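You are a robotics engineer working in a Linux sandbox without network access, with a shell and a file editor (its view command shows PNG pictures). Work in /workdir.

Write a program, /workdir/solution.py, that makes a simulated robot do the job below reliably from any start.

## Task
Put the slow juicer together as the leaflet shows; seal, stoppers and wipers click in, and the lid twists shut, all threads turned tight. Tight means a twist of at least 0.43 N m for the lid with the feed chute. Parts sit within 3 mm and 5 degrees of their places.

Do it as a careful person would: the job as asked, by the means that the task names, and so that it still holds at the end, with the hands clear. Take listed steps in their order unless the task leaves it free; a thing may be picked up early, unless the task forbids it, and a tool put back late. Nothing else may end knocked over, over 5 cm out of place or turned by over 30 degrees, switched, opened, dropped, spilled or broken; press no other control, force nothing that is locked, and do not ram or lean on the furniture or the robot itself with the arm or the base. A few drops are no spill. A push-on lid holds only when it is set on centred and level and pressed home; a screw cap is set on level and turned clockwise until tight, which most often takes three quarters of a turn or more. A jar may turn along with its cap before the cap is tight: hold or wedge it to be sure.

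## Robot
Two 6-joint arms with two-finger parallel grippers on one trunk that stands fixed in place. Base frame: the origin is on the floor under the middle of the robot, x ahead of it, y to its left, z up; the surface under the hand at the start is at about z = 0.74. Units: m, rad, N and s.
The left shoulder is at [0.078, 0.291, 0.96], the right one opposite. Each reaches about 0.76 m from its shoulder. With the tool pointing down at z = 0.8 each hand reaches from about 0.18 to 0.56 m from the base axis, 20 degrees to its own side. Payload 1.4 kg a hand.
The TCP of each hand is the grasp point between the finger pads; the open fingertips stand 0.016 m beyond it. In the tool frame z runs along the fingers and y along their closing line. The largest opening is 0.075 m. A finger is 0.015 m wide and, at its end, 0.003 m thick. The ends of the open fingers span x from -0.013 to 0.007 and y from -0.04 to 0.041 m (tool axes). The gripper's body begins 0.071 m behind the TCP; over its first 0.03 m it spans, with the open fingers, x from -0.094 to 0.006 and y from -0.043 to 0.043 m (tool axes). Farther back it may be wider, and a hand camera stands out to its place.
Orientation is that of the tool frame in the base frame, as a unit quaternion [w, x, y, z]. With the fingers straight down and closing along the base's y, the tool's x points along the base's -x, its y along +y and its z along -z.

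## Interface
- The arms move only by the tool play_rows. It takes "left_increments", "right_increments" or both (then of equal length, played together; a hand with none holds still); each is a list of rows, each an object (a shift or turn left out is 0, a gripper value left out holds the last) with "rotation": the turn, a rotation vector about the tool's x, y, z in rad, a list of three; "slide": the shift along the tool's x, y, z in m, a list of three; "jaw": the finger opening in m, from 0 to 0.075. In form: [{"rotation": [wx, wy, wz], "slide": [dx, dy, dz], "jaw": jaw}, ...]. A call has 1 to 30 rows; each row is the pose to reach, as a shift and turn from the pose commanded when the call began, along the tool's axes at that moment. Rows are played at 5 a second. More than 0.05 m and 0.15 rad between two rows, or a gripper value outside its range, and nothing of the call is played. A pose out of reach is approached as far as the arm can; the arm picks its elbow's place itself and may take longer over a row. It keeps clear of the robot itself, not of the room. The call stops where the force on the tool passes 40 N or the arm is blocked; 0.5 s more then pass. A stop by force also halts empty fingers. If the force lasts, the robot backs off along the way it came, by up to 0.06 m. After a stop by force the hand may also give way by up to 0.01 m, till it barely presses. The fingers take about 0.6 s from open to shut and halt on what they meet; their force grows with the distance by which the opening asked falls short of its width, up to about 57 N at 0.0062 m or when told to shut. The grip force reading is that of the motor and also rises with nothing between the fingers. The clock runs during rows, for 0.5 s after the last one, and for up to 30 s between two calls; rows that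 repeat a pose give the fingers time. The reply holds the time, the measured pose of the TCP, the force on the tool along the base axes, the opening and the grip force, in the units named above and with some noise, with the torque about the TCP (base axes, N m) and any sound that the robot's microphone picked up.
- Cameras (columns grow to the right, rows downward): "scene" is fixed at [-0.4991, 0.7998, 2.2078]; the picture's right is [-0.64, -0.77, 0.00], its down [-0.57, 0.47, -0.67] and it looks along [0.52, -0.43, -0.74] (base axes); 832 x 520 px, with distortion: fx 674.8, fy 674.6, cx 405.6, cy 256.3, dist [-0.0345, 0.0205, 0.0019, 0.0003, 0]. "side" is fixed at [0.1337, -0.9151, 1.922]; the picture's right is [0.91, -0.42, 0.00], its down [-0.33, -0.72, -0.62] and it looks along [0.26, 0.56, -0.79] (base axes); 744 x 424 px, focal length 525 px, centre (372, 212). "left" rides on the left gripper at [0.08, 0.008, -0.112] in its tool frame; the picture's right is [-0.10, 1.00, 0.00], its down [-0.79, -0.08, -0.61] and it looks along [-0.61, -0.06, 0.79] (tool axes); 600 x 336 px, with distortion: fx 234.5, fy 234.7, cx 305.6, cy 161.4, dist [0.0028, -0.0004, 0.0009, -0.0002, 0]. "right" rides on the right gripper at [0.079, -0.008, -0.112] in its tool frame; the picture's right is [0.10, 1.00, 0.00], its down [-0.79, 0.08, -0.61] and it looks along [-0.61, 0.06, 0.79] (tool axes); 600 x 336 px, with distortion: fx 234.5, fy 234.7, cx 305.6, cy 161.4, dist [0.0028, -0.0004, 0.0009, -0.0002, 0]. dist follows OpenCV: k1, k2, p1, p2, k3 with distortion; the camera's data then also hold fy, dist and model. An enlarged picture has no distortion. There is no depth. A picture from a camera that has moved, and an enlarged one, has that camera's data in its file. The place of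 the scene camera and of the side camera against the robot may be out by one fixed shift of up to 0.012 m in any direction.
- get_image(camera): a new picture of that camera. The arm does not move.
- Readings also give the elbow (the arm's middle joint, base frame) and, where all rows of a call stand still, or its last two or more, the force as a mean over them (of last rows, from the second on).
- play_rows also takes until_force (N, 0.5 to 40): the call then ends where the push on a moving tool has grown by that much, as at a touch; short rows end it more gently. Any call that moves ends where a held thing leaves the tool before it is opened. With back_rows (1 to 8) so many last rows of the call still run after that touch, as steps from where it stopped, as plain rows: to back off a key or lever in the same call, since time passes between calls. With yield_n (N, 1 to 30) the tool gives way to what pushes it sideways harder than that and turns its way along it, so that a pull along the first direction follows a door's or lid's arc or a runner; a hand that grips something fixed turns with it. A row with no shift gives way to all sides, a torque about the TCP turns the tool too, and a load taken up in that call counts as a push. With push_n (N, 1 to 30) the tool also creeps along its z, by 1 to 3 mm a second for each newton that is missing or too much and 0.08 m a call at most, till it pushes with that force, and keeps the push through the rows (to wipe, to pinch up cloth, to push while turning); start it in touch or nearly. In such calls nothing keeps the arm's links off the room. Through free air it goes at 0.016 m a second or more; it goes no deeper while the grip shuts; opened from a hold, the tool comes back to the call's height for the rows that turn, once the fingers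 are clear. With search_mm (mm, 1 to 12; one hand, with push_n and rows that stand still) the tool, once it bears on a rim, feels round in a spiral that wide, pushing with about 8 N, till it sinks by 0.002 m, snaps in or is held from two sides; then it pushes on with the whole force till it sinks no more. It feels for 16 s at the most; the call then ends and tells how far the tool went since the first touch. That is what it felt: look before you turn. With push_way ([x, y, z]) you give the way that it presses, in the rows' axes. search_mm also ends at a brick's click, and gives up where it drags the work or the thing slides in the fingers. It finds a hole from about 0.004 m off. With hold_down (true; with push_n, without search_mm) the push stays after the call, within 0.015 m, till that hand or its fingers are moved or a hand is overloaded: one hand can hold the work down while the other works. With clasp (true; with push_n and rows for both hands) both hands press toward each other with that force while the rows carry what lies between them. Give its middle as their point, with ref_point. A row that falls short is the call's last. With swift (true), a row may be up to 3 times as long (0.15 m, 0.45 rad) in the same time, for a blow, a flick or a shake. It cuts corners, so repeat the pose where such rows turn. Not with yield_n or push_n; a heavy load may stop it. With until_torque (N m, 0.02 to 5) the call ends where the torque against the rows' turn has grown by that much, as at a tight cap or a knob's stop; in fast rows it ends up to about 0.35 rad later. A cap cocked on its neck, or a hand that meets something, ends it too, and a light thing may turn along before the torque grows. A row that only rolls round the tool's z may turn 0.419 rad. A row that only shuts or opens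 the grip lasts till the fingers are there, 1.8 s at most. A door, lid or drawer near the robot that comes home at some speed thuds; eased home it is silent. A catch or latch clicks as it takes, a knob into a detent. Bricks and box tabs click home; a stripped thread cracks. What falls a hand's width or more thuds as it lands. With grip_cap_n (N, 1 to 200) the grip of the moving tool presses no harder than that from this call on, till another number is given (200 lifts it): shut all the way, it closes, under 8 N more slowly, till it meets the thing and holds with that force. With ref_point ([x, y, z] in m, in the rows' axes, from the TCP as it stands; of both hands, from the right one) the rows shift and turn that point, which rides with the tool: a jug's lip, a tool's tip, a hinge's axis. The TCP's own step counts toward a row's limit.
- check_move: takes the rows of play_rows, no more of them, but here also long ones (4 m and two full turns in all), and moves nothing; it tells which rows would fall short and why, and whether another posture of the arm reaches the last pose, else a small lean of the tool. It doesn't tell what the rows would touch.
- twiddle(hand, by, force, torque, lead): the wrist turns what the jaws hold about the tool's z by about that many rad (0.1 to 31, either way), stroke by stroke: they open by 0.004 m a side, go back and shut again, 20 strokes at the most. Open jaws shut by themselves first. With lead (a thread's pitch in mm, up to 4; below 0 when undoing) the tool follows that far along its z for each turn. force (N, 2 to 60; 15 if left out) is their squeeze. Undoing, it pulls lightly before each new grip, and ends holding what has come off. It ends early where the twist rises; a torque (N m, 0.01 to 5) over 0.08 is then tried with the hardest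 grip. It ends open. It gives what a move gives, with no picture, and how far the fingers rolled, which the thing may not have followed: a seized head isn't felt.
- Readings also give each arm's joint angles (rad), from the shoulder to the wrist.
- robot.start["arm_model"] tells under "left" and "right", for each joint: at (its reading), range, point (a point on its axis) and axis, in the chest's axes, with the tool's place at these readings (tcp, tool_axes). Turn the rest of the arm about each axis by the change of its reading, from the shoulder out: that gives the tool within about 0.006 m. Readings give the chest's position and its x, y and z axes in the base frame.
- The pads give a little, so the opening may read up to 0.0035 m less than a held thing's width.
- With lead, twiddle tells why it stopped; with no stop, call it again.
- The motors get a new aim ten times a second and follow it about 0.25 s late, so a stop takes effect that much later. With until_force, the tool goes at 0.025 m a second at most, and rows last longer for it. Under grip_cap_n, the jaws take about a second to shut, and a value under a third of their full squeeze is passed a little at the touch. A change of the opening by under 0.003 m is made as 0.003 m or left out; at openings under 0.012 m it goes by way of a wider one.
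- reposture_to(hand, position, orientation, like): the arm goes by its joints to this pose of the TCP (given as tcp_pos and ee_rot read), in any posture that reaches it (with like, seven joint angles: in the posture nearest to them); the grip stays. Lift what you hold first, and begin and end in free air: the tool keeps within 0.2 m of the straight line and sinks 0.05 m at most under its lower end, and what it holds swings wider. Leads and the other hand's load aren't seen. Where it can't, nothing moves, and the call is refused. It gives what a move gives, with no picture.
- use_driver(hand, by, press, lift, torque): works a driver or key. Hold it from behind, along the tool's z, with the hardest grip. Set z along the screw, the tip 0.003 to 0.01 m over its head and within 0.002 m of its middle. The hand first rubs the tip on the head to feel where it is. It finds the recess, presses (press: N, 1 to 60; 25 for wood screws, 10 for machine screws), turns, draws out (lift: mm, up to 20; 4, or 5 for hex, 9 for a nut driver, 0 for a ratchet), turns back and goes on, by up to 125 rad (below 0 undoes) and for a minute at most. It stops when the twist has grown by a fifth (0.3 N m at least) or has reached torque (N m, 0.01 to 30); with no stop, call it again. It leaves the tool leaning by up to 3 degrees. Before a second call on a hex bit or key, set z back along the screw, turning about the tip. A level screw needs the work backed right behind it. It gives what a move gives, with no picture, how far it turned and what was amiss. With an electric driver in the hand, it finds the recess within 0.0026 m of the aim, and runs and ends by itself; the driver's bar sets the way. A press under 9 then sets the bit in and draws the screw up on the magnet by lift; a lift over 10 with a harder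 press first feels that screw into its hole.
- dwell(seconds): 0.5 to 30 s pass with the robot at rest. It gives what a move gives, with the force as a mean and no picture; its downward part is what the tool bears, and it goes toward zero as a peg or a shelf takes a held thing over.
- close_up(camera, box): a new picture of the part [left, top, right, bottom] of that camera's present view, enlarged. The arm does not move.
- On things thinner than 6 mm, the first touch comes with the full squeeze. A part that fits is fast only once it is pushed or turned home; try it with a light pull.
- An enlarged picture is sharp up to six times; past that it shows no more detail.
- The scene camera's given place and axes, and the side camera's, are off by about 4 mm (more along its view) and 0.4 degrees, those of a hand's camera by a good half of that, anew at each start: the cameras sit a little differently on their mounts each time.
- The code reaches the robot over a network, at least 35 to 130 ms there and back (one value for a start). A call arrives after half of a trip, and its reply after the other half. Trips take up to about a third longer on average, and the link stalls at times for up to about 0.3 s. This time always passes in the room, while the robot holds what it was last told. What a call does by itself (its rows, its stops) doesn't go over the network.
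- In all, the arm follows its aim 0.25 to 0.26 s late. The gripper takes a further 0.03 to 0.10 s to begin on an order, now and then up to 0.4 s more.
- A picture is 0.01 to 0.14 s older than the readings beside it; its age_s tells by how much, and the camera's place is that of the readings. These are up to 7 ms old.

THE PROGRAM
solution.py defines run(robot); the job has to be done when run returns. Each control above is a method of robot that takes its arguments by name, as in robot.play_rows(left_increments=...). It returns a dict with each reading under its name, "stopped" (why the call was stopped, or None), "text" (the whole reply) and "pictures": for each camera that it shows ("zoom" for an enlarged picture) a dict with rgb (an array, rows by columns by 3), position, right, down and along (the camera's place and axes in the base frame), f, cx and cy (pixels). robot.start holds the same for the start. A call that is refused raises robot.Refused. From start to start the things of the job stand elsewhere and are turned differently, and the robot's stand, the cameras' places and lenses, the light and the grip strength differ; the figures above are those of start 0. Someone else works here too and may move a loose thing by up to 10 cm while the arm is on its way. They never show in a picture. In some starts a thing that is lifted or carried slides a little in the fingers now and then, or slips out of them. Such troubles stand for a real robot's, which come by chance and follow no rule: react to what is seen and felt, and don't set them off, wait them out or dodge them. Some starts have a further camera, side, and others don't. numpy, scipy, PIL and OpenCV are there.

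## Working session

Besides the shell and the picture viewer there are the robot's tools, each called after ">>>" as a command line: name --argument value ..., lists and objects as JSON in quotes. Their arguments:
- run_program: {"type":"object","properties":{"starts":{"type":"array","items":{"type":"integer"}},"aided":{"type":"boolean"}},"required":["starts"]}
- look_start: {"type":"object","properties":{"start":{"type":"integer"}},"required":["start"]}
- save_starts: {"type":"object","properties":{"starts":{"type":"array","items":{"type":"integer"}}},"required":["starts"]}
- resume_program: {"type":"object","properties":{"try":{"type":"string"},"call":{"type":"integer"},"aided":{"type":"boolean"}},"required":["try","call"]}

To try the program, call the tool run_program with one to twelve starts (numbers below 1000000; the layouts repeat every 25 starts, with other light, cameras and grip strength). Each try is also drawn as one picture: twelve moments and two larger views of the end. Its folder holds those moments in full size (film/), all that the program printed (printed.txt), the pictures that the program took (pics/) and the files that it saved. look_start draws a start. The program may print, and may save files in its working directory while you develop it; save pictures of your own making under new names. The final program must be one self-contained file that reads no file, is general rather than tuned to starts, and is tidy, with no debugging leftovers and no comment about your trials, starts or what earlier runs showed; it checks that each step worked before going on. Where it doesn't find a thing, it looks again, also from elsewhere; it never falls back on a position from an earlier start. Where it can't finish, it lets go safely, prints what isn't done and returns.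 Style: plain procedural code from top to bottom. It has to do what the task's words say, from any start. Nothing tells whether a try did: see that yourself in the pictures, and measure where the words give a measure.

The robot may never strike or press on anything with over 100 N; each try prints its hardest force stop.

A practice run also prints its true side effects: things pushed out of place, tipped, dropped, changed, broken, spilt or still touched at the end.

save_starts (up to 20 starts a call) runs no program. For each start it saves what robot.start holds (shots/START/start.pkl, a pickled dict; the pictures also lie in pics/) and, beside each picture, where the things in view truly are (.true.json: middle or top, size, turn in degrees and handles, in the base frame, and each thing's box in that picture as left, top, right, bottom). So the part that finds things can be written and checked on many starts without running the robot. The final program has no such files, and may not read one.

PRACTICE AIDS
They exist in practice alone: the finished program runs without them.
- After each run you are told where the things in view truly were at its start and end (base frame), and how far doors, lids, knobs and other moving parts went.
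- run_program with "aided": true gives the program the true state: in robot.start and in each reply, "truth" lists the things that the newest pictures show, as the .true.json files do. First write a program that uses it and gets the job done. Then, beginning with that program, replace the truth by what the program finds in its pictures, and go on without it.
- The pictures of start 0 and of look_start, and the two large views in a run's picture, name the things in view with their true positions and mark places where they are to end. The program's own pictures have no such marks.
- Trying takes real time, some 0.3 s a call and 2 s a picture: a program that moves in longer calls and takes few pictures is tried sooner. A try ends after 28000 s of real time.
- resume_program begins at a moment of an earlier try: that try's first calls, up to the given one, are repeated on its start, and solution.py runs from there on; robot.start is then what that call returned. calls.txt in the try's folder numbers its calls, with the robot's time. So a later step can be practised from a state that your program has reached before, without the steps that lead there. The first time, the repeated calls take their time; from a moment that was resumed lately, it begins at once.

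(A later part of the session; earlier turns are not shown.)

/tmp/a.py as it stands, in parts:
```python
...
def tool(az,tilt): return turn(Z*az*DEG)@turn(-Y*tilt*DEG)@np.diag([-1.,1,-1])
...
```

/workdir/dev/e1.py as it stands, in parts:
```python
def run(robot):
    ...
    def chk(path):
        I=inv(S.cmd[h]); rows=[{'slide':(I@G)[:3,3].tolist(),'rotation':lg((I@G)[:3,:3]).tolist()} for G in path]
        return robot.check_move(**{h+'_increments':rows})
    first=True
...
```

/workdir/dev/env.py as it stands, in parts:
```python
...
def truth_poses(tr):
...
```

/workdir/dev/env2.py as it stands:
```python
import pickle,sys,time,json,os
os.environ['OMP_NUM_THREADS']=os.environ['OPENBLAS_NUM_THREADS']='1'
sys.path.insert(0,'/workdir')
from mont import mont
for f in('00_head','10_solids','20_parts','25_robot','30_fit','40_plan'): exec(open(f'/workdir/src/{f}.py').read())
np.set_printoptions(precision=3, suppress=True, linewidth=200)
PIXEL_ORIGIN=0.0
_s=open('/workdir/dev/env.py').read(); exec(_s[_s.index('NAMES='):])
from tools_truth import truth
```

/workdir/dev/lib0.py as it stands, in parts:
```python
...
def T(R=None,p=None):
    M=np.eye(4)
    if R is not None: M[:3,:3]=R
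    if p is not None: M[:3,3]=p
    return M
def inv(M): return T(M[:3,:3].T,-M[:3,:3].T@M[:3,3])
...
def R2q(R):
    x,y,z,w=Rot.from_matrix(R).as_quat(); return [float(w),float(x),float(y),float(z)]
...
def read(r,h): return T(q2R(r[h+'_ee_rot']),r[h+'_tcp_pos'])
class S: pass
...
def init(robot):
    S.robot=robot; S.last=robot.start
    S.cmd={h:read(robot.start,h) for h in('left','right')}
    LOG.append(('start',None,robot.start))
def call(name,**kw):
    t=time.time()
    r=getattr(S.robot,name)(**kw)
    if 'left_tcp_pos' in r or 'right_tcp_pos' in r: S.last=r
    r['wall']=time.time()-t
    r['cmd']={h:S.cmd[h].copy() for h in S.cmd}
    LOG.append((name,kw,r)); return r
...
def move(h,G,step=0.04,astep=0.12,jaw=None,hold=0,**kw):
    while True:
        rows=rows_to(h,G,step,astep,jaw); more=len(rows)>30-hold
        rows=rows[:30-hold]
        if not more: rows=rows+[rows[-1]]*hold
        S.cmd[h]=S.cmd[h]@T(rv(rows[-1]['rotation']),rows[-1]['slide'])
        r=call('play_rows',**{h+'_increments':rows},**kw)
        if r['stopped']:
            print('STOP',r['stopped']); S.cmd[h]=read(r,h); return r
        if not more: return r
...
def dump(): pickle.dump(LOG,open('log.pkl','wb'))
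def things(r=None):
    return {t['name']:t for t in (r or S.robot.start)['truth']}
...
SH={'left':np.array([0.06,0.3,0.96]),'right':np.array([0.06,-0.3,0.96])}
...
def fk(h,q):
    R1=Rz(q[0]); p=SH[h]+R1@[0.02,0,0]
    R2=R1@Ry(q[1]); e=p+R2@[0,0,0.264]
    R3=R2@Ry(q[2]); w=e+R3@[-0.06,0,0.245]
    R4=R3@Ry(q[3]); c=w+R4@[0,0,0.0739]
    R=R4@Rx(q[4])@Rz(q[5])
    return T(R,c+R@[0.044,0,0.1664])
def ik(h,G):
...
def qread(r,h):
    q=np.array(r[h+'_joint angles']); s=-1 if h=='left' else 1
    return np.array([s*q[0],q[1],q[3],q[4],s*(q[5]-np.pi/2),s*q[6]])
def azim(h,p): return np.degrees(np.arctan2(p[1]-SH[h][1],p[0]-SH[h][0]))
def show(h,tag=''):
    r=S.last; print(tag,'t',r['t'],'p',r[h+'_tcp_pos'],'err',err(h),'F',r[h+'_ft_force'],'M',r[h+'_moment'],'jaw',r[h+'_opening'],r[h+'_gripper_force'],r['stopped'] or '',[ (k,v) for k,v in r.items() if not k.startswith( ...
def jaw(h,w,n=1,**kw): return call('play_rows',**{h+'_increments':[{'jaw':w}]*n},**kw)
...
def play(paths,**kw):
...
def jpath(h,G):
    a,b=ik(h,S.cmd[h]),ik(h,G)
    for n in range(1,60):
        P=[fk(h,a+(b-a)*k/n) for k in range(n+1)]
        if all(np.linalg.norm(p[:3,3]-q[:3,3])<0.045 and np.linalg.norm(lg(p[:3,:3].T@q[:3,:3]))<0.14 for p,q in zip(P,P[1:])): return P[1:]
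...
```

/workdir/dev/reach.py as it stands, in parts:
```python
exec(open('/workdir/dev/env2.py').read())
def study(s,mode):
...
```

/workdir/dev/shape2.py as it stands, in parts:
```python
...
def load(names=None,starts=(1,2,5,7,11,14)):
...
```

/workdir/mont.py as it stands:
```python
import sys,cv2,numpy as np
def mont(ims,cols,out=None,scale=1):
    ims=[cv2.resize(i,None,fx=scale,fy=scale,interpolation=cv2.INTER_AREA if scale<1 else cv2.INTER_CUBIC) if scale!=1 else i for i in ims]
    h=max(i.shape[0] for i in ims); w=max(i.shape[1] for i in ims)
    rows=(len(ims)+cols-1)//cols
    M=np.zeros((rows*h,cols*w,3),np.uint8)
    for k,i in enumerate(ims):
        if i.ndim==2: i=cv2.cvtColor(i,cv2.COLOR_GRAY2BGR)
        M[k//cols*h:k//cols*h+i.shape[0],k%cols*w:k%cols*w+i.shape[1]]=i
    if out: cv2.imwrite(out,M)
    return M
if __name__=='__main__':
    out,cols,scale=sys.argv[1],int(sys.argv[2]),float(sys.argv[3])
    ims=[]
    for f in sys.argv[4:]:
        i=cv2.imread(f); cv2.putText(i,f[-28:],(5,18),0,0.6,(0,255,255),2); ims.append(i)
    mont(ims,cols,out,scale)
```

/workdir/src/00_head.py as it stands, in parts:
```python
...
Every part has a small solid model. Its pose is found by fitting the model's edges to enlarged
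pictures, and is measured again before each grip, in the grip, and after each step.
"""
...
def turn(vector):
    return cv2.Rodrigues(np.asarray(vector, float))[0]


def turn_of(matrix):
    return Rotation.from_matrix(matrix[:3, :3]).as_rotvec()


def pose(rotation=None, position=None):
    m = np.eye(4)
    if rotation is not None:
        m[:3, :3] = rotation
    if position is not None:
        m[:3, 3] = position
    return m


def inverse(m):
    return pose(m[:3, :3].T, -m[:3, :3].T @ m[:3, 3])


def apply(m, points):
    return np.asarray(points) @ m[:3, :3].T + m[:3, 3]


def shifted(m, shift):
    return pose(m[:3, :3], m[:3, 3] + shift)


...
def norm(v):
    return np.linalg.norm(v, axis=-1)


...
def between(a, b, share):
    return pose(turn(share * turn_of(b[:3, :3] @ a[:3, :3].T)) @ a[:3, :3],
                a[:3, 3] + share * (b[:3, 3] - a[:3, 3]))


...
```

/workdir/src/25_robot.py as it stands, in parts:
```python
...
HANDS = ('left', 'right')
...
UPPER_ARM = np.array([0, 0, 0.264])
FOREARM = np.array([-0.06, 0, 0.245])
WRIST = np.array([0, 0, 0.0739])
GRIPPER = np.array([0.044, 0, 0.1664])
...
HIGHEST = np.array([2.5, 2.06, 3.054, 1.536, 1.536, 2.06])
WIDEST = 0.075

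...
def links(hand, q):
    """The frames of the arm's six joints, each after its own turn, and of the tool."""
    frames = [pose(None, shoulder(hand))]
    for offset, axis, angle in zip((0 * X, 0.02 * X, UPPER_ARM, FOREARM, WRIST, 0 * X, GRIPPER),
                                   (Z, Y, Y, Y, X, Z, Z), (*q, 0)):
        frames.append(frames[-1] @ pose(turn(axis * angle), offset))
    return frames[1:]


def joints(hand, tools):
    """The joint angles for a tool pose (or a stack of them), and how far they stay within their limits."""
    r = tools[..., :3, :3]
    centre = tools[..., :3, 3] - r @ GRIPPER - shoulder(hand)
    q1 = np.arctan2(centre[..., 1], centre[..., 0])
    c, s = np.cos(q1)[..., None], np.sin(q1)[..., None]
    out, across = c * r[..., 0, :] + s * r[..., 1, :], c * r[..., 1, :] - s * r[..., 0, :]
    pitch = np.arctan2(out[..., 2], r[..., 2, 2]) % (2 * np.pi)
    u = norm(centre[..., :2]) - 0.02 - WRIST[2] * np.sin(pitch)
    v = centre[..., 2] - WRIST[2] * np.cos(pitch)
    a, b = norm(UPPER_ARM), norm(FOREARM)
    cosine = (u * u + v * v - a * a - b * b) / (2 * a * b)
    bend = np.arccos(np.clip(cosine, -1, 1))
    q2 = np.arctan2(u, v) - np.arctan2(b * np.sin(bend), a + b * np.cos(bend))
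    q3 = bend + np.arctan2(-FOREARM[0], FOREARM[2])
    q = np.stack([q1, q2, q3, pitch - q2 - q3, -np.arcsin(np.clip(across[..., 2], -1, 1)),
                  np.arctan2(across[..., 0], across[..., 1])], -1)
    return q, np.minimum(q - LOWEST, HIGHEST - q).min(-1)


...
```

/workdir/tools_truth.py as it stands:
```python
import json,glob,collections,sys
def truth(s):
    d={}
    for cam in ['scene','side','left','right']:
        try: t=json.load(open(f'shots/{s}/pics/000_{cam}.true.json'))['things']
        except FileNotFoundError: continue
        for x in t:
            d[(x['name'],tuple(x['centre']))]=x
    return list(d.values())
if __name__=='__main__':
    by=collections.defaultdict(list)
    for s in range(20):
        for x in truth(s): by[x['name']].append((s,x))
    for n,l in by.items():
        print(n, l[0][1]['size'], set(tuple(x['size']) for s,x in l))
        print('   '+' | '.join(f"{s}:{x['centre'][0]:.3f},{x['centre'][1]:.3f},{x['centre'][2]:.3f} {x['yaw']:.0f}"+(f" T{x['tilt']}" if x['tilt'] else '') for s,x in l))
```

```bash
cd /workdir && cat > dev/top2.py <<'EOF'
exec(open('/workdir/dev/env2.py').read())
ims=[]
def rect(p,js,z=0.745,k=420):
    ys,xs=np.meshgrid(0.8-np.arange(int(1.6*k))/k,1.1-np.arange(int(1.0*k))/k)
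    P=np.stack([xs,ys,0*xs+z],-1)-p['position']; c=P@np.array([p['right'],p['down'],p['along']]).T; u=c[...,0]/c[...,2]; v=c[...,1]/c[...,2]
    d=js.get('dist',[0]*5); r=u*u+v*v; g=1+d[0]*r+d[1]*r*r
    return cv2.remap(p['rgb'][...,::-1],(p['cx']+p['f']*u*g).astype('f'),(p['cy']+p['f']*v*g).astype('f'),cv2.INTER_CUBIC)
for s in map(int,sys.argv[1:]):
    st=pickle.load(open(f'shots/{s}/start.pkl','rb')); P=truth_poses(truth(s))
    c=max(('scene','side'),key=lambda c:st['pictures'][c]['position'][0]); p=st['pictures'][c]
    im=rect(p,p); px=lambda p:(int((0.8-p[1])*420),int((1.1-p[0])*420))
    for n in('wiper 1','wiper 2','brush','base'): cv2.circle(im,px(P[n][:3,3]),3,(0,0,255),-1)
    w=(P['wiper 1'][:3,3]+P['wiper 2'][:3,3])/2; cv2.line(im,px((w[0]-.08,.7)),px((w[0]-.08,-.7)),(0,0,255),1)
    cv2.putText(im,f'{s}',(5,25),0,0.9,(0,0,255),2); ims.append(im)
mont(ims,3,'v/top2.png')
EOF
python dev/top2.py 0 1 2 4 5 6 9 10 11 14 18 19
```

```text
(no output)
```

View /workdir/v/top2.png

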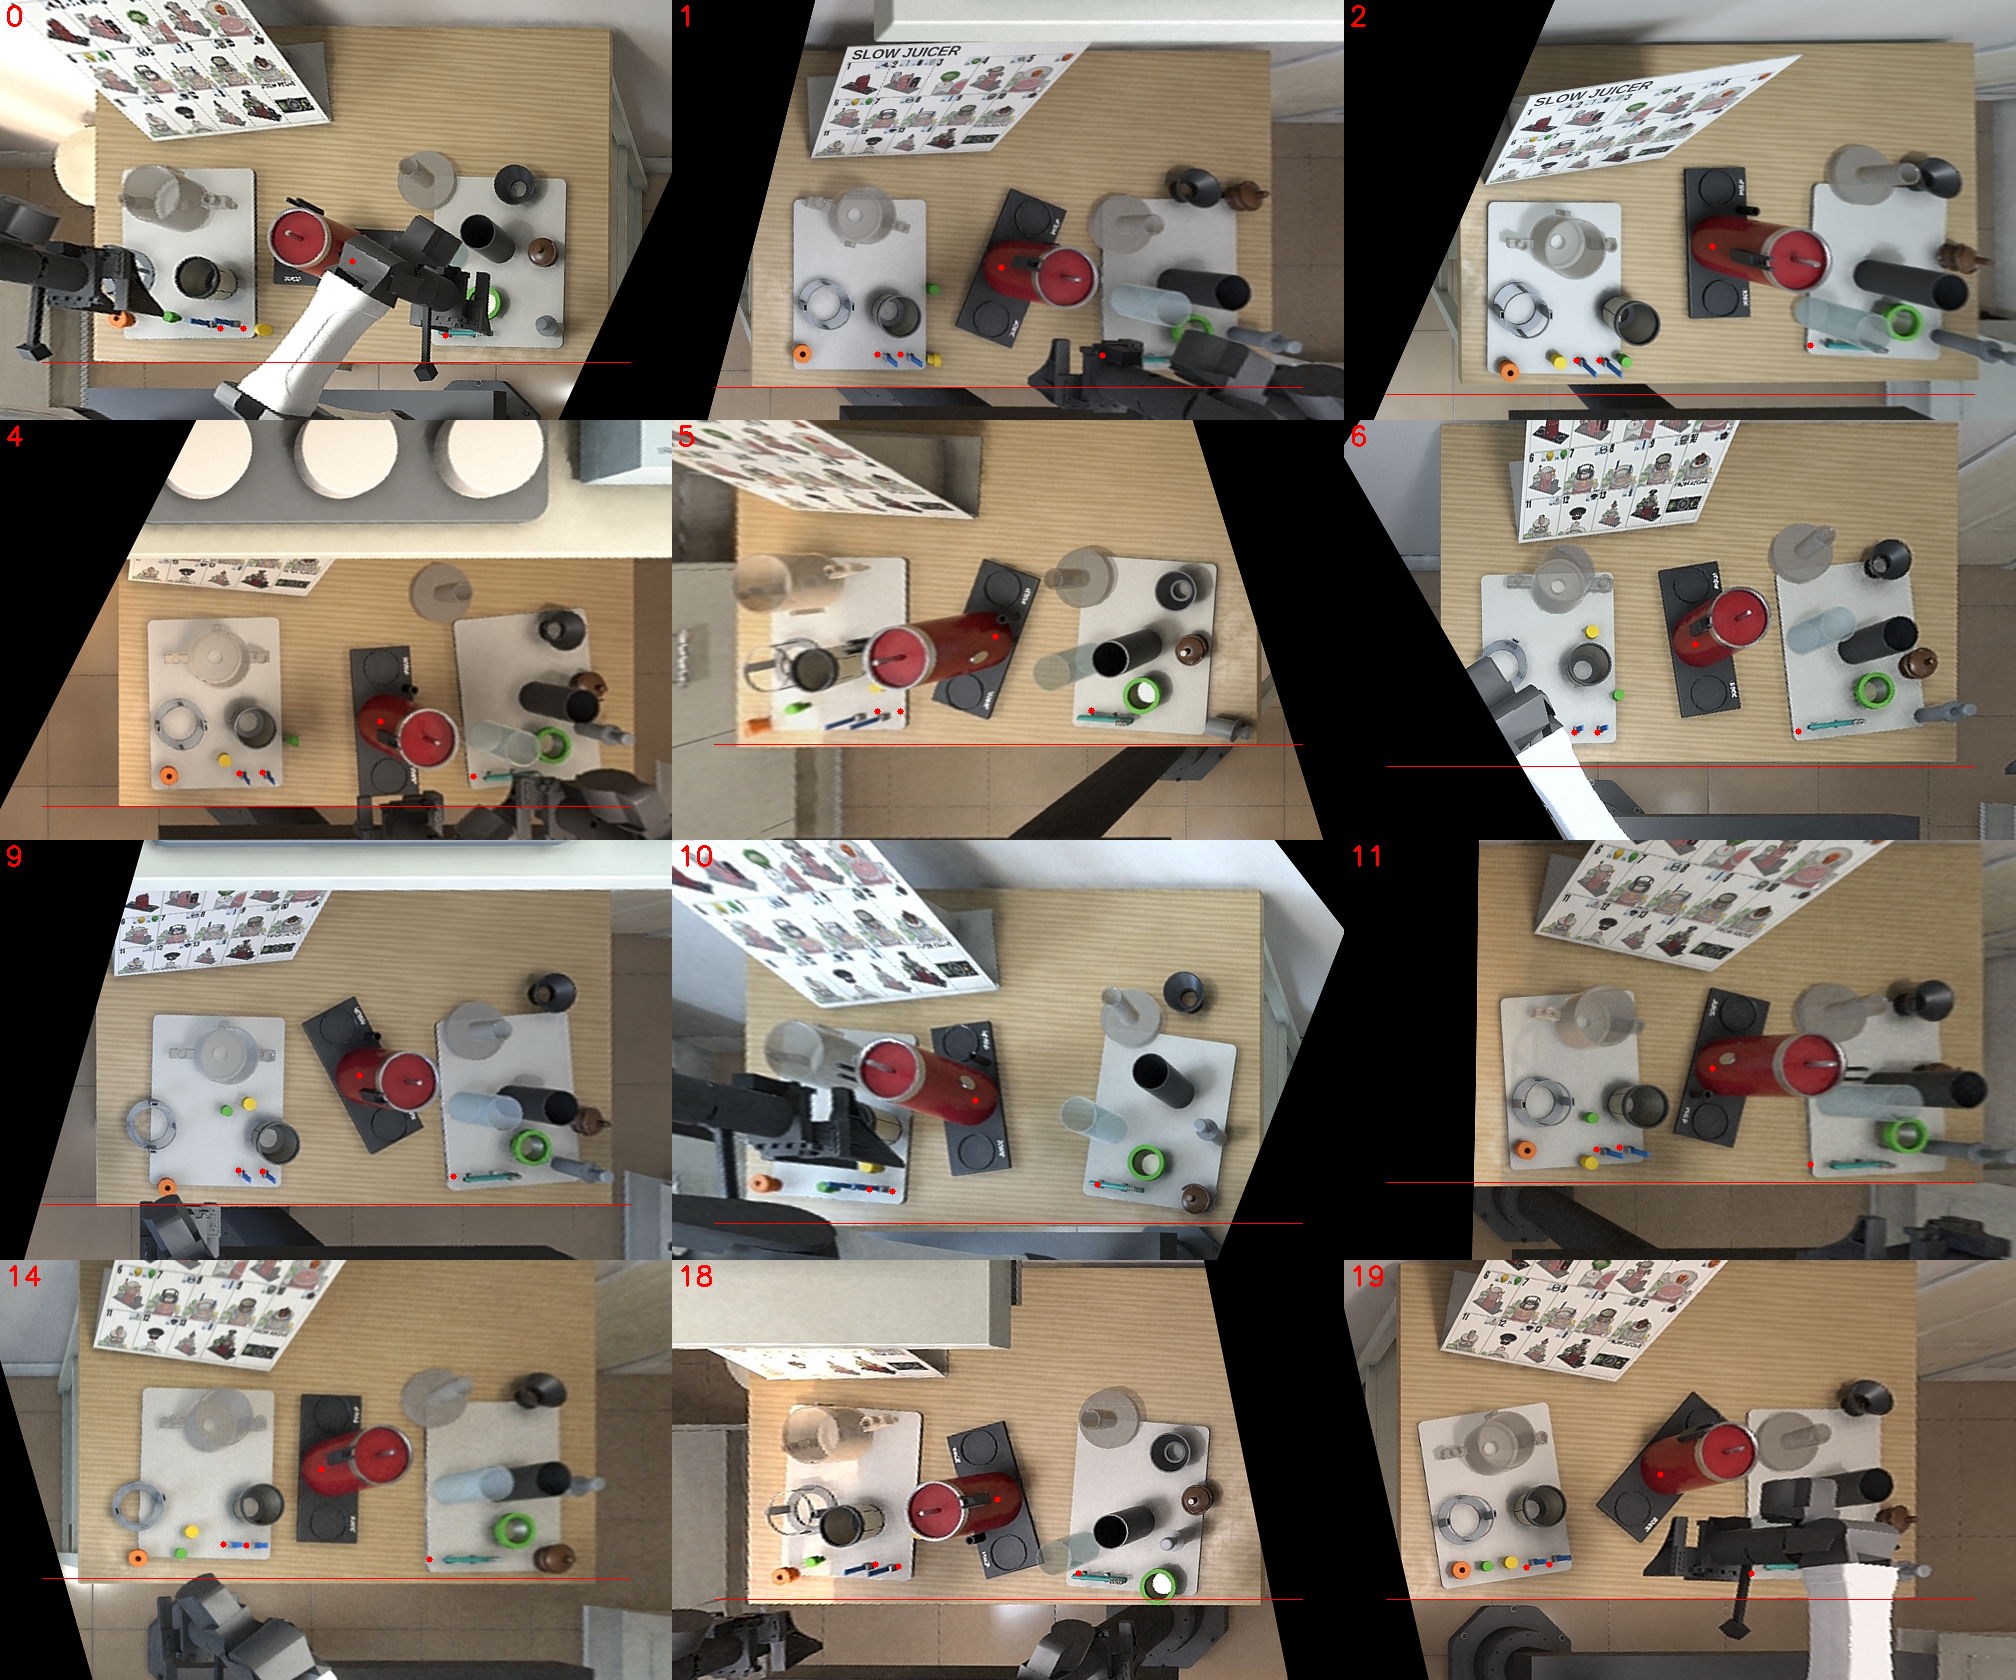

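```bash
cd /workdir
ls runs; ls runs/*/*.pkl; cat > dev/kp.py <<'EOF'
exec(open('/workdir/dev/env2.py').read())
import glob
AX=(2,1,1,1,0,2)
def jac(h,q):
    F=links(h,q); p=F[-1][:3,3]
    return np.array([np.r_[np.cross(f[:3,a],p-f[:3,3]),f[:3,a]] for f,a in zip(F,AX)]).T
def qread(r,h):
    q=np.array(r[h+'_joint angles']); s=-1 if h=='left' else 1
    return np.array([s*q[0],q[1],q[3],q[4],s*(q[5]-np.pi/2),s*q[6]])
D=[]
for f in sorted(glob.glob('runs/*/log.pkl')):
    try: L=pickle.load(open(f,'rb'))
    except Exception as e: print(f,e); continue
    n=0
    for name,kw,r in L:
        if name in('play_rows','dwell') and not r['stopped'] and 'cmd' in r:
            for h in HANDS:
                if name=='dwell' or h+'_increments' in kw:
                    q=qread(r,h); qc=joints(h,r['cmd'][h])[0]; tau=jac(h,q).T@np.r_[r[h+'_ft_force'],r[h+'_moment']]
                    D.append(np.r_[qc-q,tau,name=='dwell']); n+=1
    print(f,n)
D=np.array(D)
import matplotlib; matplotlib.use('Agg'); import matplotlib.pyplot as plt
fig,ax=plt.subplots(2,3,figsize=(15,9))
for j,a in enumerate(ax.flat): a.scatter(D[:,j]/DEG,D[:,6+j],c=D[:,12],s=8); a.set_title(f'j{j+1}'); a.grid(); a.set_xlim(-5,5)
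plt.savefig('v/kp.png')
EOF
python dev/kp.py
```

```text
002_start0
003_start0
004_start2
005_start4
006_start4
007_start13
008_start13
009_start1
009_start11
009_start14
009_start2
009_start5
009_start7
010_start13
011_start13
runs/003_start0/log.pkl
runs/004_start2/mos.pkl
runs/005_start4/log.pkl
runs/006_start4/log.pkl
runs/007_start13/views.pkl
runs/009_start1/survey.pkl
runs/009_start11/survey.pkl
runs/009_start14/survey.pkl
runs/009_start2/survey.pkl
runs/009_start5/survey.pkl
runs/009_start7/survey.pkl
runs/010_start13/hand.pkl
runs/003_start0/log.pkl 4
runs/005_start4/log.pkl 18
runs/006_start4/log.pkl 13Traceback (most recent call last):
  File "/workdir/dev/kp.py", line 23, in <module>
    import matplotlib; matplotlib.use('Agg'); import matplotlib.pyplot as plt
    ^^^^^^^^^^^^^^^^^
ModuleNotFoundError: No module named 'matplotlib'
```

```bash
cd /workdir && sed -i '/import matplotlib/,$d' dev/kp.py && cat >> dev/kp.py <<'EOF'
for r in D: print((r[:6]/DEG).round(1),r[6:12].round(2))
for j in range(6): print(j,np.polyfit(D[:,j],D[:,6+j],1), np.corrcoef(D[:,j],D[:,6+j])[0,1])
L=pickle.load(open('runs/005_start4/log.pkl','rb')); print(L[5][2]['text'])
EOF
python dev/kp.py
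```

```text
runs/003_start0/log.pkl 4
runs/005_start4/log.pkl 18
runs/006_start4/log.pkl 13
[ 1.2  4.9 -8.   2.6  0.3  1.1] [-0.16  0.79  1.16  1.3   0.01 -0.02]
[-0.  13.2 -8.  -6.  -0.1 -0. ] [-0.44  0.58  1.04  1.29  0.14 -0.02]
[-0.  13.2 -7.7 -6.1 -0.1 -0. ] [-0.17  0.43  0.59  0.65  0.05 -0.02]
[ 0.1  0.1 -0.  -0.   0.   0.1] [-0.06 -0.11  0.07  0.19  0.03 -0.03]
[ 0.1  0.5 -0.9  0.1  0.5  0.4] [ 0.12  0.49  1.54  0.74 -0.07 -0.06]
[ 0.3  0.4 -0.5 -0.3 -0.  -0.5] [-0.22  1.03  2.03  1.4   0.1   0.04]
[ 0.1  0.   0.6 -0.5 -0.1 -0.5] [-0.44 -0.65 -1.28 -0.78  0.16 -0.03]
[ 0.1  0.7  0.3 -0.4 -0.1 -0.4] [-0.   -0.73 -0.58 -0.02 -0.02  0.01]
[ 0.1  0.7  0.  -0.1  0.2 -0.3] [ 0.06 -0.54 -0.31  0.16  0.11 -0.06]
[ 0.1  0.5 -1.   1.1  0.2 -0.1] [ 0.11  0.5   1.33  0.9   0.01 -0.08]
[-0.  -0.  -1.6  1.9  0.2  0.2] [-0.15  2.36  3.27  1.46  0.14 -0.11]
[-0.  -0.3 -2.6  2.8  0.2  0.3] [-0.25  3.33  4.11  1.53  0.2  -0.19]
[-0.  -1.3 -2.5  2.8  0.2  0.6] [-0.02  3.7   3.8   0.98  0.07 -0.16]
[-0.  -1.5 -3.4  3.7  0.1  0.6] [-0.    5.07  5.34  1.48  0.03 -0.15]
[-0.  -2.  -4.   4.4  0.1  0.6] [ 0.14  6.18  6.21  1.59 -0.03 -0.14]
[ 0.5 -4.1 -1.   4.1 -0.2  3.3] [-0.76  3.54  0.28 -2.06  0.14 -0.51]
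[ 1.1 -3.7 -1.3  5.9 -1.2  2.3] [-1.06  3.74  0.45 -2.19  0.18 -0.28]
[ 1.3 -4.1 -0.9  5.5 -1.6  1.7] [-1.66  3.67  0.33 -2.35  0.53 -0.22]
[ 1.2 -4.  -1.2  5.3 -2.2  1.4] [-1.48  3.42  0.63 -2.07  0.51 -0.07]
[ 1.2 -0.1  1.4  1.5 -2.9  1.4] [-1.72 -1.97 -3.34 -1.73  0.59 -0.11]
[ 0.2 -0.1  0.6  0.4 -0.7  0.7] [-0.31 -0.51 -0.87 -0.43  0.25 -0.03]
[ 0.1 -0.8 -0.7  0.3 -0.6  0.4] [-0.17  0.54  1.16  0.67  0.26 -0.2 ]
[ 0.3  0.4 -0.6 -0.1  0.5  0.3] [ 0.05  0.56  1.88  0.92 -0.   -0.08]
[ 0.3  0.7 -0.5 -0.1 -0.1 -0.3] [-0.32  1.25  2.62  1.81  0.11 -0.  ]
[ 0.2  0.6  0.4 -0.5 -0.  -0.3] [-0.16 -0.64 -0.62 -0.14  0.05  0.02]
[ 0.1  0.6  0.4 -0.5  0.2  0.1] [ 0.18 -0.8  -0.45  0.21  0.08 -0.05]
[-0.  -3.1 -3.6  4.   0.1  0.8] [ 0.31  6.96  6.05  1.12  0.03 -0.11]
[ 0.6 -2.7 -3.8  1.1  0.2  3.4] [-0.45  5.94  5.44  1.28  0.18 -0.56]
[ 0.5 -2.5 -3.4 -1.6 -0.8  2.2] [-0.92  5.62  5.32  1.55  0.37 -0.5 ]
[ 0.5 -2.3 -3.3 -4.2 -1.1  1.9] [-0.56  5.04  5.69  2.51  0.35 -0.44]
[ 0.6 -2.  -3.3 -4.3 -1.   0.7] [-0.46  5.16  5.09  2.12  0.21 -0.25]
[ 0.2 -2.1 -2.5 -2.6 -1.   2.6] [-0.37  4.32  4.24  2.09  0.23 -0.42]
[ 0.1  0.  -0.   0.   0.1 -0.1] [-0.34 -1.37 -1.36 -1.15  0.06  0.03]
[ 0.5  0.  -0.8 -0.1 -1.4  0.5] [-0.73  1.22  2.08  1.59  0.25 -0.23]
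[  0.6   8.8 -30.6  20.9  -0.6  -0.8] [-0.43 -0.42 -1.17 -1.25  0.27  0.12]
0 [-55.269  -0.043] -0.7992704709239514
1 [-17.197   2.009] -0.4835463896229623
2 [-0.708  1.732] -0.02650124953388811
3 [-8.115  0.606] -0.469564271123107
4 [-10.323   0.095] -0.8875356059113971
5 [-7.927 -0.044] -0.8831481972020004
5.95 times; it has an f, cx and cy of its own
```

```bash
cd /workdir && mkdir -p old && cp src/30_fit.py old/30_fit_v1.py && cat > src/30_state.py <<'EOF'

# ---------------------------------------------------------------- where things are, and how sure that is

PLACE = {}    # name -> pose, in the frame of its parent
PARENT = {}   # name -> what it rides on; absent for what stands in the room
ARMS = {hand + ' arm': hand for hand in HANDS}
SIZES = dict.fromkeys([*PARTS, 'scene', 'side', *HANDS, *(hand + ' camera' for hand in HANDS)], 6) | dict.fromkeys(ARMS, 9)
SLOT = {name: np.arange(end - size, end) for (name, size), end in zip(SIZES.items(), np.cumsum(list(SIZES.values())))}
DOUBT = np.zeros((sum(SIZES.values()),) * 2)   # the joint covariance of all poses, each along its own axes
OFFSETS = {hand: np.zeros(9) for hand in HANDS}   # what the six joints and the arm's place are off their readings
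ANGLES = {}


def chain(name):
    return [name] + (chain(PARENT[name]) if name in PARENT else [])


def where(name):
    return where(PARENT[name]) @ PLACE[name] if name in PARENT else PLACE[name]


def put(name, m):
    PLACE[name] = inverse(where(PARENT[name])) @ m if name in PARENT else m


def pivot(name):
    return PARTS[name]['middle'] if name in PARTS else np.zeros(3)


def middle(name):
    return apply(where(name), pivot(name))


def arm_pose(hand, q):
    return shifted(links(hand, q + OFFSETS[hand][:6])[-1], OFFSETS[hand][6:])


def freedoms(name):
    """How a thing's errors shift and turn it along its own axes."""
    if name not in ARMS:
        return np.eye(6)
    hand = ARMS[name]
    both = np.kron(np.eye(2), PLACE[name][:3, :3].T)
    return both @ np.c_[jacobian(hand, ANGLES[hand] + OFFSETS[hand][:6]), np.eye(6, 3)]


def nudged(name, m, error):
    step = freedoms(name) @ error
    r = turn(step[3:])
    return m @ pose(r, step[:3] + pivot(name) - r @ pivot(name))


def spread(shift, angle, axes=np.eye(3)):
    """A covariance from a shift in mm and an angle in degrees (one or three each, along the given axes)."""
    both = np.kron(np.eye(2), axes)
    return both @ np.diag(np.r_[np.ones(3) * shift * MM, np.ones(3) * angle * DEG] ** 2) @ both.T


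def loosen(name, shift, angle, frame=None):
    """Grow a thing's uncertainty, along the axes of the room or of a frame."""
    axes = where(name)[:3, :3].T @ (np.eye(3) if frame is None else frame[:3, :3])
    DOUBT[np.ix_(SLOT[name], SLOT[name])] += spread(shift, angle, axes)


def forget(name, keep=0.0):
    DOUBT[SLOT[name]] *= keep
    DOUBT[:, SLOT[name]] *= keep


def assume(name, m, shift, angle):
    """Take a thing to be at pose m, whatever was known of it."""
    put(name, m)
    forget(name)
    loosen(name, shift, angle)


def slopes_of(nodes, name, base, points, pulls):
    """How far the errors of the nodes move points of one thing along pulls, as seen from another."""
    columns = []
    for node in nodes:
        axes = where(node)[:3, :3]
        sign = (node in chain(name)) - (base is not None and node in chain(base))
        columns.append(sign * np.c_[pulls @ axes, np.cross(points - middle(node), pulls) @ axes] @ freedoms(node))
    return np.hstack(columns)


def slots(nodes):
    return np.concatenate([SLOT[node] for node in nodes])


def attach(name, parent):
    """Let a thing ride on another, or on none, from where it is now."""
    nodes = list(dict.fromkeys(chain(name) + (chain(parent) if parent else [])))
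    m, centre = where(name), middle(name)
    axes = m[:3, :3].T
    moves = slopes_of(nodes, name, parent, np.tile(centre, (3, 1)), axes)
    turns = slopes_of(nodes, name, parent, centre + axes[[1, 2, 0]], axes[[2, 0, 1]]) - moves[[2, 0, 1]]
    change = np.eye(len(DOUBT))
    change[np.ix_(SLOT[name], slots(nodes))] = np.vstack([moves, turns])
    DOUBT[:] = change @ DOUBT @ change.T
    PARENT.pop(name, None)
    if parent:
        PARENT[name] = parent
    put(name, m)


def doubt_of(name, base, directions, point=None):
    """The covariance of a thing's place along some directions, as seen from another thing."""
    nodes = list(dict.fromkeys(chain(name) + (chain(base) if base else [])))
    at = middle(name) if point is None else point
    slopes = slopes_of(nodes, name, base, np.tile(at, (len(directions), 1)), np.array(directions))
    return slopes @ DOUBT[np.ix_(slots(nodes), slots(nodes))] @ slopes.T


def track(hand, q):
    """Follow an arm's reading. What its model leaves unexplained fades as it moves."""
    arm = hand + ' arm'
    old, new = PLACE.get(arm, np.eye(4)), arm_pose(hand, q)
    way = norm(new[:3, 3] - old[:3, 3]) + 0.15 * norm(turn_of(new @ inverse(old)))
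    ANGLES[hand], PLACE[arm] = q, new
    keep = np.exp(-way / 0.25)
    PLACE[hand] = between(np.eye(4), PLACE[hand], keep)
    forget(hand, keep)
    fresh = np.sqrt(1 - keep ** 2)
    loosen(hand, 1.0 * fresh, 0.35 * fresh)


def accept(result):
    """Take over a fit: it also corrects all that is tied to what it measured."""
    chosen = slots(result['nodes'])
    prior = DOUBT[np.ix_(chosen, chosen)]
    gain = DOUBT[:, chosen] @ result['weights']
    errors = gain @ result['errors']
    DOUBT[:] -= gain @ (prior - result['doubt']) @ gain.T
    DOUBT[:] = (DOUBT + DOUBT.T) / 2
    for name in PLACE:
        if name in ARMS:
            OFFSETS[ARMS[name]] += errors[SLOT[name]]
            PLACE[name] = arm_pose(ARMS[name], ANGLES[ARMS[name]])
        else:
            PLACE[name] = nudged(name, PLACE[name], errors[SLOT[name]])
EOF
python - <<'EOF'
s=open('/workdir/src/25_robot.py').read()
s=s.replace('''def joints(hand, tools):''','''def jacobian(hand, q):
    *frames, tool = links(hand, q)
    axes = np.array([f[:3, :3] @ axis for f, axis in zip(frames, AXES)])
    return np.c_[np.cross(axes, tool[:3, 3] - np.array(frames)[:, :3, 3]), axes].T


def joints(hand, tools):''')
s=s.replace('''    for offset, axis, angle in zip((0 * X, 0.02 * X, UPPER_ARM, FOREARM, WRIST, 0 * X, GRIPPER),
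                                   (Z, Y, Y, Y, X, Z, Z), (*q, 0)):''','''    for offset, axis, angle in zip((0 * X, 0.02 * X, UPPER_ARM, FOREARM, WRIST, 0 * X, GRIPPER), (*AXES, Z), (*q, 0)):''')
s=s.replace("WIDEST = 0.075","AXES = (Z, Y, Y, Y, X, Z)\nWIDEST = 0.075")
open('/workdir/src/25_robot.py','w').write(s)
EOF
python --version; python -c "import numpy,scipy,cv2;print(numpy.__version__,scipy.__version__,cv2.__version__)"
python - <<'EOF'
import pickle
L=pickle.load(open('/workdir/runs/005_start4/log.pkl','rb'))
seen=set()
for n,kw,r in L:
    if n not in seen or r['stopped']:
        seen.add(n); print(n,{k:v for k,v in (kw or {}).items() if 'incr' not in k},list(r.keys()),'\n',r['text'][:900] if r['stopped'] or n!='start' else '','\n')
EOF
```

```text
Python 3.13.15
2.3.5 1.16.1 4.12.0
start {} ['stopped', 'text', 't', 'left_tcp_pos', 'left_ee_rot', 'left_ft_force', 'left_moment', 'left_opening', 'left_gripper_force', 'left_joint angles', 'left_elbow', 'right_tcp_pos', 'right_ee_rot', 'right_ft_force', 'right_moment', 'right_opening', 'right_gripper_force', 'right_joint angles', 'right_elbow', 'chest position', 'chest axes', 'truth', 'pictures', 'arm_model'] 
  

play_rows {} ['stopped', 'text', 't', 'left_tcp_pos', 'left_ee_rot', 'left_ft_force', 'left_moment', 'left_opening', 'left_gripper_force', 'left_joint angles', 'left_elbow', 'right_tcp_pos', 'right_ee_rot', 'right_ft_force', 'right_moment', 'right_opening', 'right_gripper_force', 'right_joint angles', 'right_elbow', "left joints allow a turn about the tool's z of", 'chest position', 'chest axes', 'truth', 'pictures', 'wall', 'cmd'] 
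 t: 2.4
left_tcp_pos: [0.2468, 0.399, 0.9983]
left_ee_rot: [-0.004, -0.176, 0.984, 0.004]
left_ft_force: [-3.5, -1.5, -3.4]
left_moment: [0.06, 0.01, 0.05]
left_opening: 0.075
left_gripper_force: 0.1
left_joint angles: [-0.459, -0.059, 0.0, 1.812, 1.395, 1.58, -0.105]
left_elbow: [0.0641, 0.302, 1.2238]
right_tcp_pos: [0.283, -0.1755, 1.0144]
right_ee_rot: [0.0, -0.001, 1.0, 0.004]
right_ft_force: [-0.3, -0.1, -0.7]
right_moment: [0.0, 0.0, -0.04]
right_opening: 0.075
right_gripper_force: 0.0
right_joint angles: [0.433, 0.089, 0.0, 1.595, 1.454, 1.564, 0.431]
right_elbow: [0.1, -0.2821, 1.2231]
left joints allow a turn about the tool's z of: [2.094, -2.269]
chest position: [-0.0, 0.0001, 0.96]
chest axes: [[1.0, 0.0, 0.0], [0.0, 1.0, 0.0], [0.0, 0.0, 1.0]] 

get_image {'camera': 'right'} ['stopped', 'text', 'taken', 'truth', 'pictures', 'wall', 'cmd'] 
 taken 

close_up {'camera': 'scene', 'box': [316, 218, 455, 305]} ['stopped', 'text', '5.95 times; it has an f, cx and cy of its own', 'truth', 'pictures', 'wall', 'cmd'] 
 5.95 times; it has an f, cx and cy of its own 
```

```bash
cd /workdir && python - <<'EOF'
s=open('src/30_state.py').read()
s=s.replace('''def arm_pose(hand, q):
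    return shifted(links(hand, q + OFFSETS[hand][:6])[-1], OFFSETS[hand][6:])
''','''def arm_pose(hand, q, error=0.0):
    offsets = OFFSETS[hand] + error
    return shifted(links(hand, q + offsets[:6])[-1], offsets[6:])
''')
s=s.replace('''    step = freedoms(name) @ error
    r = turn(step[3:])
    return m @ pose(r, step[:3] + pivot(name) - r @ pivot(name))
''','''    if name in ARMS:
        return arm_pose(ARMS[name], ANGLES[ARMS[name]], error)
    r = turn(error[3:])
    return m @ pose(r, error[:3] + pivot(name) - r @ pivot(name))
''')
s=s[:s.index('def accept')]+'''def accept(nodes, normal, right):
    """Take over a measurement, given as normal equations: it also corrects all that is tied to the nodes."""
    chosen = slots(nodes)
    gain = DOUBT[:, chosen] @ np.linalg.inv(np.eye(len(chosen)) + normal @ DOUBT[np.ix_(chosen, chosen)])
    errors = gain @ right
    DOUBT[:] -= gain @ normal @ DOUBT[chosen]
    DOUBT[:] = (DOUBT + DOUBT.T) / 2
    for name in PLACE:
        PLACE[name] = nudged(name, PLACE[name], errors[SLOT[name]])
    for arm, hand in ARMS.items():
        OFFSETS[hand] += errors[SLOT[arm]]
'''
s=s.replace('''def attach(name, parent):''','''def nodes_of(*names):
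    return list(dict.fromkeys(node for name in names if name for node in chain(name)))


def attach(name, parent):''')
s=s.replace("nodes = list(dict.fromkeys(chain(name) + (chain(parent) if parent else [])))","nodes = nodes_of(name, parent)")
s=s.replace("nodes = list(dict.fromkeys(chain(name) + (chain(base) if base else [])))","nodes = nodes_of(name, base)")
open('src/30_state.py','w').write(s)
EOF
cat > dev/e2.py <<'EOF'
def run(robot):
    init(robot); out=[]
    Q={}
    def cmd(ways,**kw):
        r=play({h:[fk(h,q) for q in w] for h,w in ways.items()},**kw)
        for h,w in ways.items(): Q[h]=w[-1]
        return r
    def rec(tag,tgt=None):
        out.append((tag,{h:(Q[h].copy(),ik(h,read(S.last,h)),None if tgt is None else tgt[h].copy(),S.last[h+'_ft_force'],S.last[h+'_moment']) for h in SH},S.last['t']))
    P={h:jpath(h,T(tool(-s*40,25),[0.33,s*0.13,1.0])) for h,s in(('left',1),('right',-1))}
    play(P); Q.update({h:ik(h,S.cmd[h]) for h in SH}); rec('arrive')
    for k in range(3): call('dwell',seconds=0.7); rec('dwell')
    D=np.radians(1)
    for sg in(1,-1,1):
        for k in range(9):
            cmd({h:[Q[h]+sg*0.35*D]*2 for h in SH}); rec('step')
    rng=np.random.default_rng(1); q0={h:Q[h].copy() for h in SH}; B=np.array([.4,.9,.9,.6,.4,.5])*D
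    for mode in('d1','d2','d3'):
        for k in range(4):
            tg={h:q0[h]+rng.uniform(-1,1,6)*0.6*D for h in SH}
            if mode=='d1': pat=[(-1)**i*2.0*(1-i/12) for i in range(12)]
            if mode=='d2': pat=[(-1)**(i//2)*1.6*(1-(i//2)/8) for i in range(12)]
            if mode=='d3': pat=[(-1)**i*3.5*(1-i/14) for i in range(14)]
            cmd({h:[tg[h]+a*B for a in pat]+[tg[h]]*2 for h in SH}); rec(mode,tg)
    pickle.dump(out,open('out.pkl','wb'))
EOF
cat dev/lib0.py dev/e2.py > solution.py
```

```text
(no output)
```

>>> run_program --starts '[13,14]' --aided true

```text
start 13: the program crashed; ended at 32 s after 32 calls; force stops 0; side effects: none; picture: runs/012_start13/film.png
truly, at the start (base frame, m): juicer motor base middle [0.434, -0.029, 0.827], turned 6.0 degrees; juice beaker middle [0.354, -0.236, 0.795], turned 90.0 degrees; foam sieve middle [0.315, -0.394, 0.762], turned -92.0 degrees; pulp cup middle [0.421, -0.383, 0.8], turned -92.0 degrees; cleaning brush middle [0.253, -0.304, 0.765], turned -2.0 degrees; juicing drum middle [0.559, 0.32, 0.786], turned -93.0 degrees; wiper frame middle [0.403, 0.414, 0.77], turned -93.0 degrees; steel strainer middle [0.391, 0.206, 0.777], turned 179.0 degrees; auger middle [0.436, -0.489, 0.773], turned -92.0 degrees; feed funnel middle [0.582, -0.467, 0.766], turned -60.0 degrees; food pusher middle [0.3, -0.514, 0.797], turned 75.0 degrees; shaft seal middle [0.238, 0.481, 0.757], turned -160.0 degrees; juice stopper middle [0.287, 0.39, 0.761], turned -93.0 degrees; pulp stopper middle [0.295, 0.322, 0.761], turned -114.0 degrees; silicone wiper middle [0.272, 0.276, 0.775], turned -93.0 degrees; silicone wiper middle [0.269, 0.221, 0.775], turned -93.0 degrees
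truly, at the end (base frame, m): juicer motor base middle [0.434, -0.029, 0.827], turned 6.0 degrees; juice beaker middle [0.354, -0.236, 0.795], turned 90.0 degrees; foam sieve middle [0.315, -0.394, 0.762], turned -92.0 degrees; pulp cup middle [0.421, -0.383, 0.8], turned -92.0 degrees; cleaning brush middle [0.253, -0.304, 0.765], turned -2.0 degrees; juicing drum middle [0.559, 0.32, 0.786], turned -93.0 degrees; wiper frame middle [0.403, 0.414, 0.77], turned -93.0 degrees; steel strainer middle [0.391, 0.206, 0.777], turned 179.0 degrees; auger middle [0.436, -0.489, 0.773], turned -92.0 degrees; feed funnel middle [0.582, -0.467, 0.766], turned -60.0 degrees; food pusher middle [0.3, -0.514, 0.797], turned 75.0 degrees; shaft seal middle [0.238, 0.481, 0.757], turned -160.0 degrees; juice stopper middle [0.287, 0.39, 0.761], turned -93.0 degrees; pulp stopper middle [0.295, 0.322, 0.761], turned -114.0 degrees; silicone wiper middle [0.272, 0.276, 0.775], turned -93.0 degrees; silicone wiper middle [0.269, 0.221, 0.775], turned -93.0 degrees
Traceback (most recent call last):
  File "solution.py", line 170, in run
    cmd({h:[tg[h]+a*B for a in pat]+[tg[h]]*2 for h in SH}); rec(mode,tg)
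    ~~~^^^^^^^^^^^^^^^^^^^^^^^^^^^^^^^^^^^^^^^^^^^^^^^^^^^^
  File "solution.py", line 151, in cmd
    r=play({h:[fk(h,q) for q in w] for h,w in ways.items()},**kw)
  File "solution.py", line 136, in play
    r=call('play_rows',**args,**kw)
  File "solution.py", line 28, in call
    r=getattr(S.robot,name)(**kw)
Refused: row 2 steps farther than a row can; nothing moved

start 14: the program crashed; ended at 33 s after 32 calls; force stops 0; side effects: none; picture: runs/012_start14/film.png
truly, at the start (base frame, m): juicer motor base middle [0.602, 0.037, 0.827], turned -2.0 degrees; juice beaker middle [0.553, -0.245, 0.795], turned -89.0 degrees; foam sieve middle [0.455, -0.371, 0.762], turned -89.0 degrees; pulp cup middle [0.56, -0.355, 0.8], turned -89.0 degrees; cleaning brush middle [0.387, -0.284, 0.765], turned 1.0 degrees; juicing drum middle [0.707, 0.319, 0.786], turned -91.0 degrees; wiper frame middle [0.514, 0.488, 0.77], turned 106.0 degrees; steel strainer middle [0.511, 0.224, 0.777], turned -170.0 degrees; auger middle [0.389, -0.47, 0.773], turned 13.0 degrees; feed funnel middle [0.769, -0.427, 0.764], turned -100.0 degrees; food pusher middle [0.551, -0.461, 0.797], turned 113.0 degrees; shaft seal middle [0.394, 0.485, 0.757], turned -101.0 degrees; juice stopper middle [0.402, 0.39, 0.761], turned 160.0 degrees; pulp stopper middle [0.453, 0.366, 0.761], turned -112.0 degrees; silicone wiper middle [0.422, 0.267, 0.775], turned -91.0 degrees; silicone wiper middle [0.421, 0.212, 0.775], turned -91.0 degrees
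truly, at the end (base frame, m): juicer motor base middle [0.602, 0.037, 0.827], turned -2.0 degrees; juice beaker middle [0.553, -0.245, 0.795], turned -89.0 degrees; foam sieve middle [0.455, -0.371, 0.762], turned -89.0 degrees; pulp cup middle [0.56, -0.355, 0.8], turned -89.0 degrees; cleaning brush middle [0.387, -0.284, 0.765], turned 1.0 degrees; juicing drum middle [0.707, 0.319, 0.786], turned -91.0 degrees; wiper frame middle [0.514, 0.488, 0.77], turned 106.0 degrees; steel strainer middle [0.511, 0.224, 0.777], turned -170.0 degrees; auger middle [0.389, -0.47, 0.773], turned 13.0 degrees; feed funnel middle [0.769, -0.427, 0.764], turned -100.0 degrees; food pusher middle [0.551, -0.461, 0.797], turned 113.0 degrees; shaft seal middle [0.394, 0.485, 0.757], turned -101.0 degrees; juice stopper middle [0.402, 0.39, 0.761], turned 160.0 degrees; pulp stopper middle [0.453, 0.366, 0.761], turned -112.0 degrees; silicone wiper middle [0.422, 0.267, 0.775], turned -91.0 degrees; silicone wiper middle [0.421, 0.212, 0.775], turned -91.0 degrees
Traceback (most recent call last):
  File "solution.py", line 170, in run
    cmd({h:[tg[h]+a*B for a in pat]+[tg[h]]*2 for h in SH}); rec(mode,tg)
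    ~~~^^^^^^^^^^^^^^^^^^^^^^^^^^^^^^^^^^^^^^^^^^^^^^^^^^^^
  File "solution.py", line 151, in cmd
    r=play({h:[fk(h,q) for q in w] for h,w in ways.items()},**kw)
  File "solution.py", line 136, in play
    r=call('play_rows',**args,**kw)
  File "solution.py", line 28, in call
    r=getattr(S.robot,name)(**kw)
Refused: row 2 steps farther than a row can; nothing moved
```

```bash
cd /workdir && python - <<'EOF'
s=open('dev/e2.py').read()
s=s.replace("B=np.array([.4,.9,.9,.6,.4,.5])*D","B=np.array([.4,.9,-.9,.6,.4,.5])*D")
s=s.replace("    pickle.dump(out,open('out.pkl','wb'))","""    pickle.dump(out,open('out.pkl','wb'))
    play({'right':jpath('right',T(tool(-20,0),[0.27,-0.4,1.0]))})
    h='left'; c=np.array(things()['juicer motor base']['centre']); p=c+[-0.025,0.022,0]; p[2]=0.95; G=T(tool(azim(h,p),30),p)
    play({h:jpath(h,G)}); jaw(h,0.0); txt=[]
    def down(): 
        G2=S.cmd[h].copy(); G2[2,3]-=0.08; r=move(h,G2,step=0.005,until_force=6); txt.append(r['text']); Q[h]=ik(h,S.cmd[h]); rec('touch')
    def up():
        play({h:[G]*3} if np.linalg.norm(G[:3,3]-S.cmd[h][:3,3])<0.04 else {h:jpath(h,G)}); Q[h]=ik(h,G); rec('up')
    down(); G0=S.cmd[h].copy()
    for k in range(1,8):
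        G2=G0.copy(); G2[2,3]-=0.006*k; cmd({h:[ik(h,G2)]*3}); rec('push')
    up()
    for F in(8,20):
        down(); r=call('play_rows',left_increments=[{}]*12,push_n=F,push_way=(S.cmd[h][:3,:3].T@[0,0,-1]).tolist(),hold_down=True); txt.append(r['text']); rec(f'pushn{F}')
        r=call('dwell',seconds=0.5); rec('dw'); 
        r=call('play_rows',left_increments=[{'slide':(S.cmd[h][:3,:3].T@[0,0,0.04]).tolist()}]*3); txt.append(r['text']); rec('lift')
        r=call('reposture_to',hand=h,position=G[:3,3].tolist(),orientation=R2q(G[:3,:3])); txt.append(r['text']); S.cmd[h]=G; Q[h]=ik(h,G); rec('repost')
        pickle.dump(out,open('out.pkl','wb')); open('txt.txt','w').write('\\n\\n'.join(txt))
    down(); r=call('play_rows',left_increments=[{}]*5,push_n=10,search_mm=4,push_way=(S.cmd[h][:3,:3].T@[0,0,-1]).tolist()); txt.append(r['text']); rec('search')
    r=call('play_rows',left_increments=[{'slide':(S.cmd[h][:3,:3].T@[0,0,0.04]).tolist()}]*3); txt.append(r['text']); rec('lift')
    pickle.dump(out,open('out.pkl','wb')); open('txt.txt','w').write('\\n\\n'.join(txt))
""")
open('dev/e2.py','w').write(s)
EOF
cat dev/lib0.py dev/e2.py > solution.py
```

```text
(no output)
```

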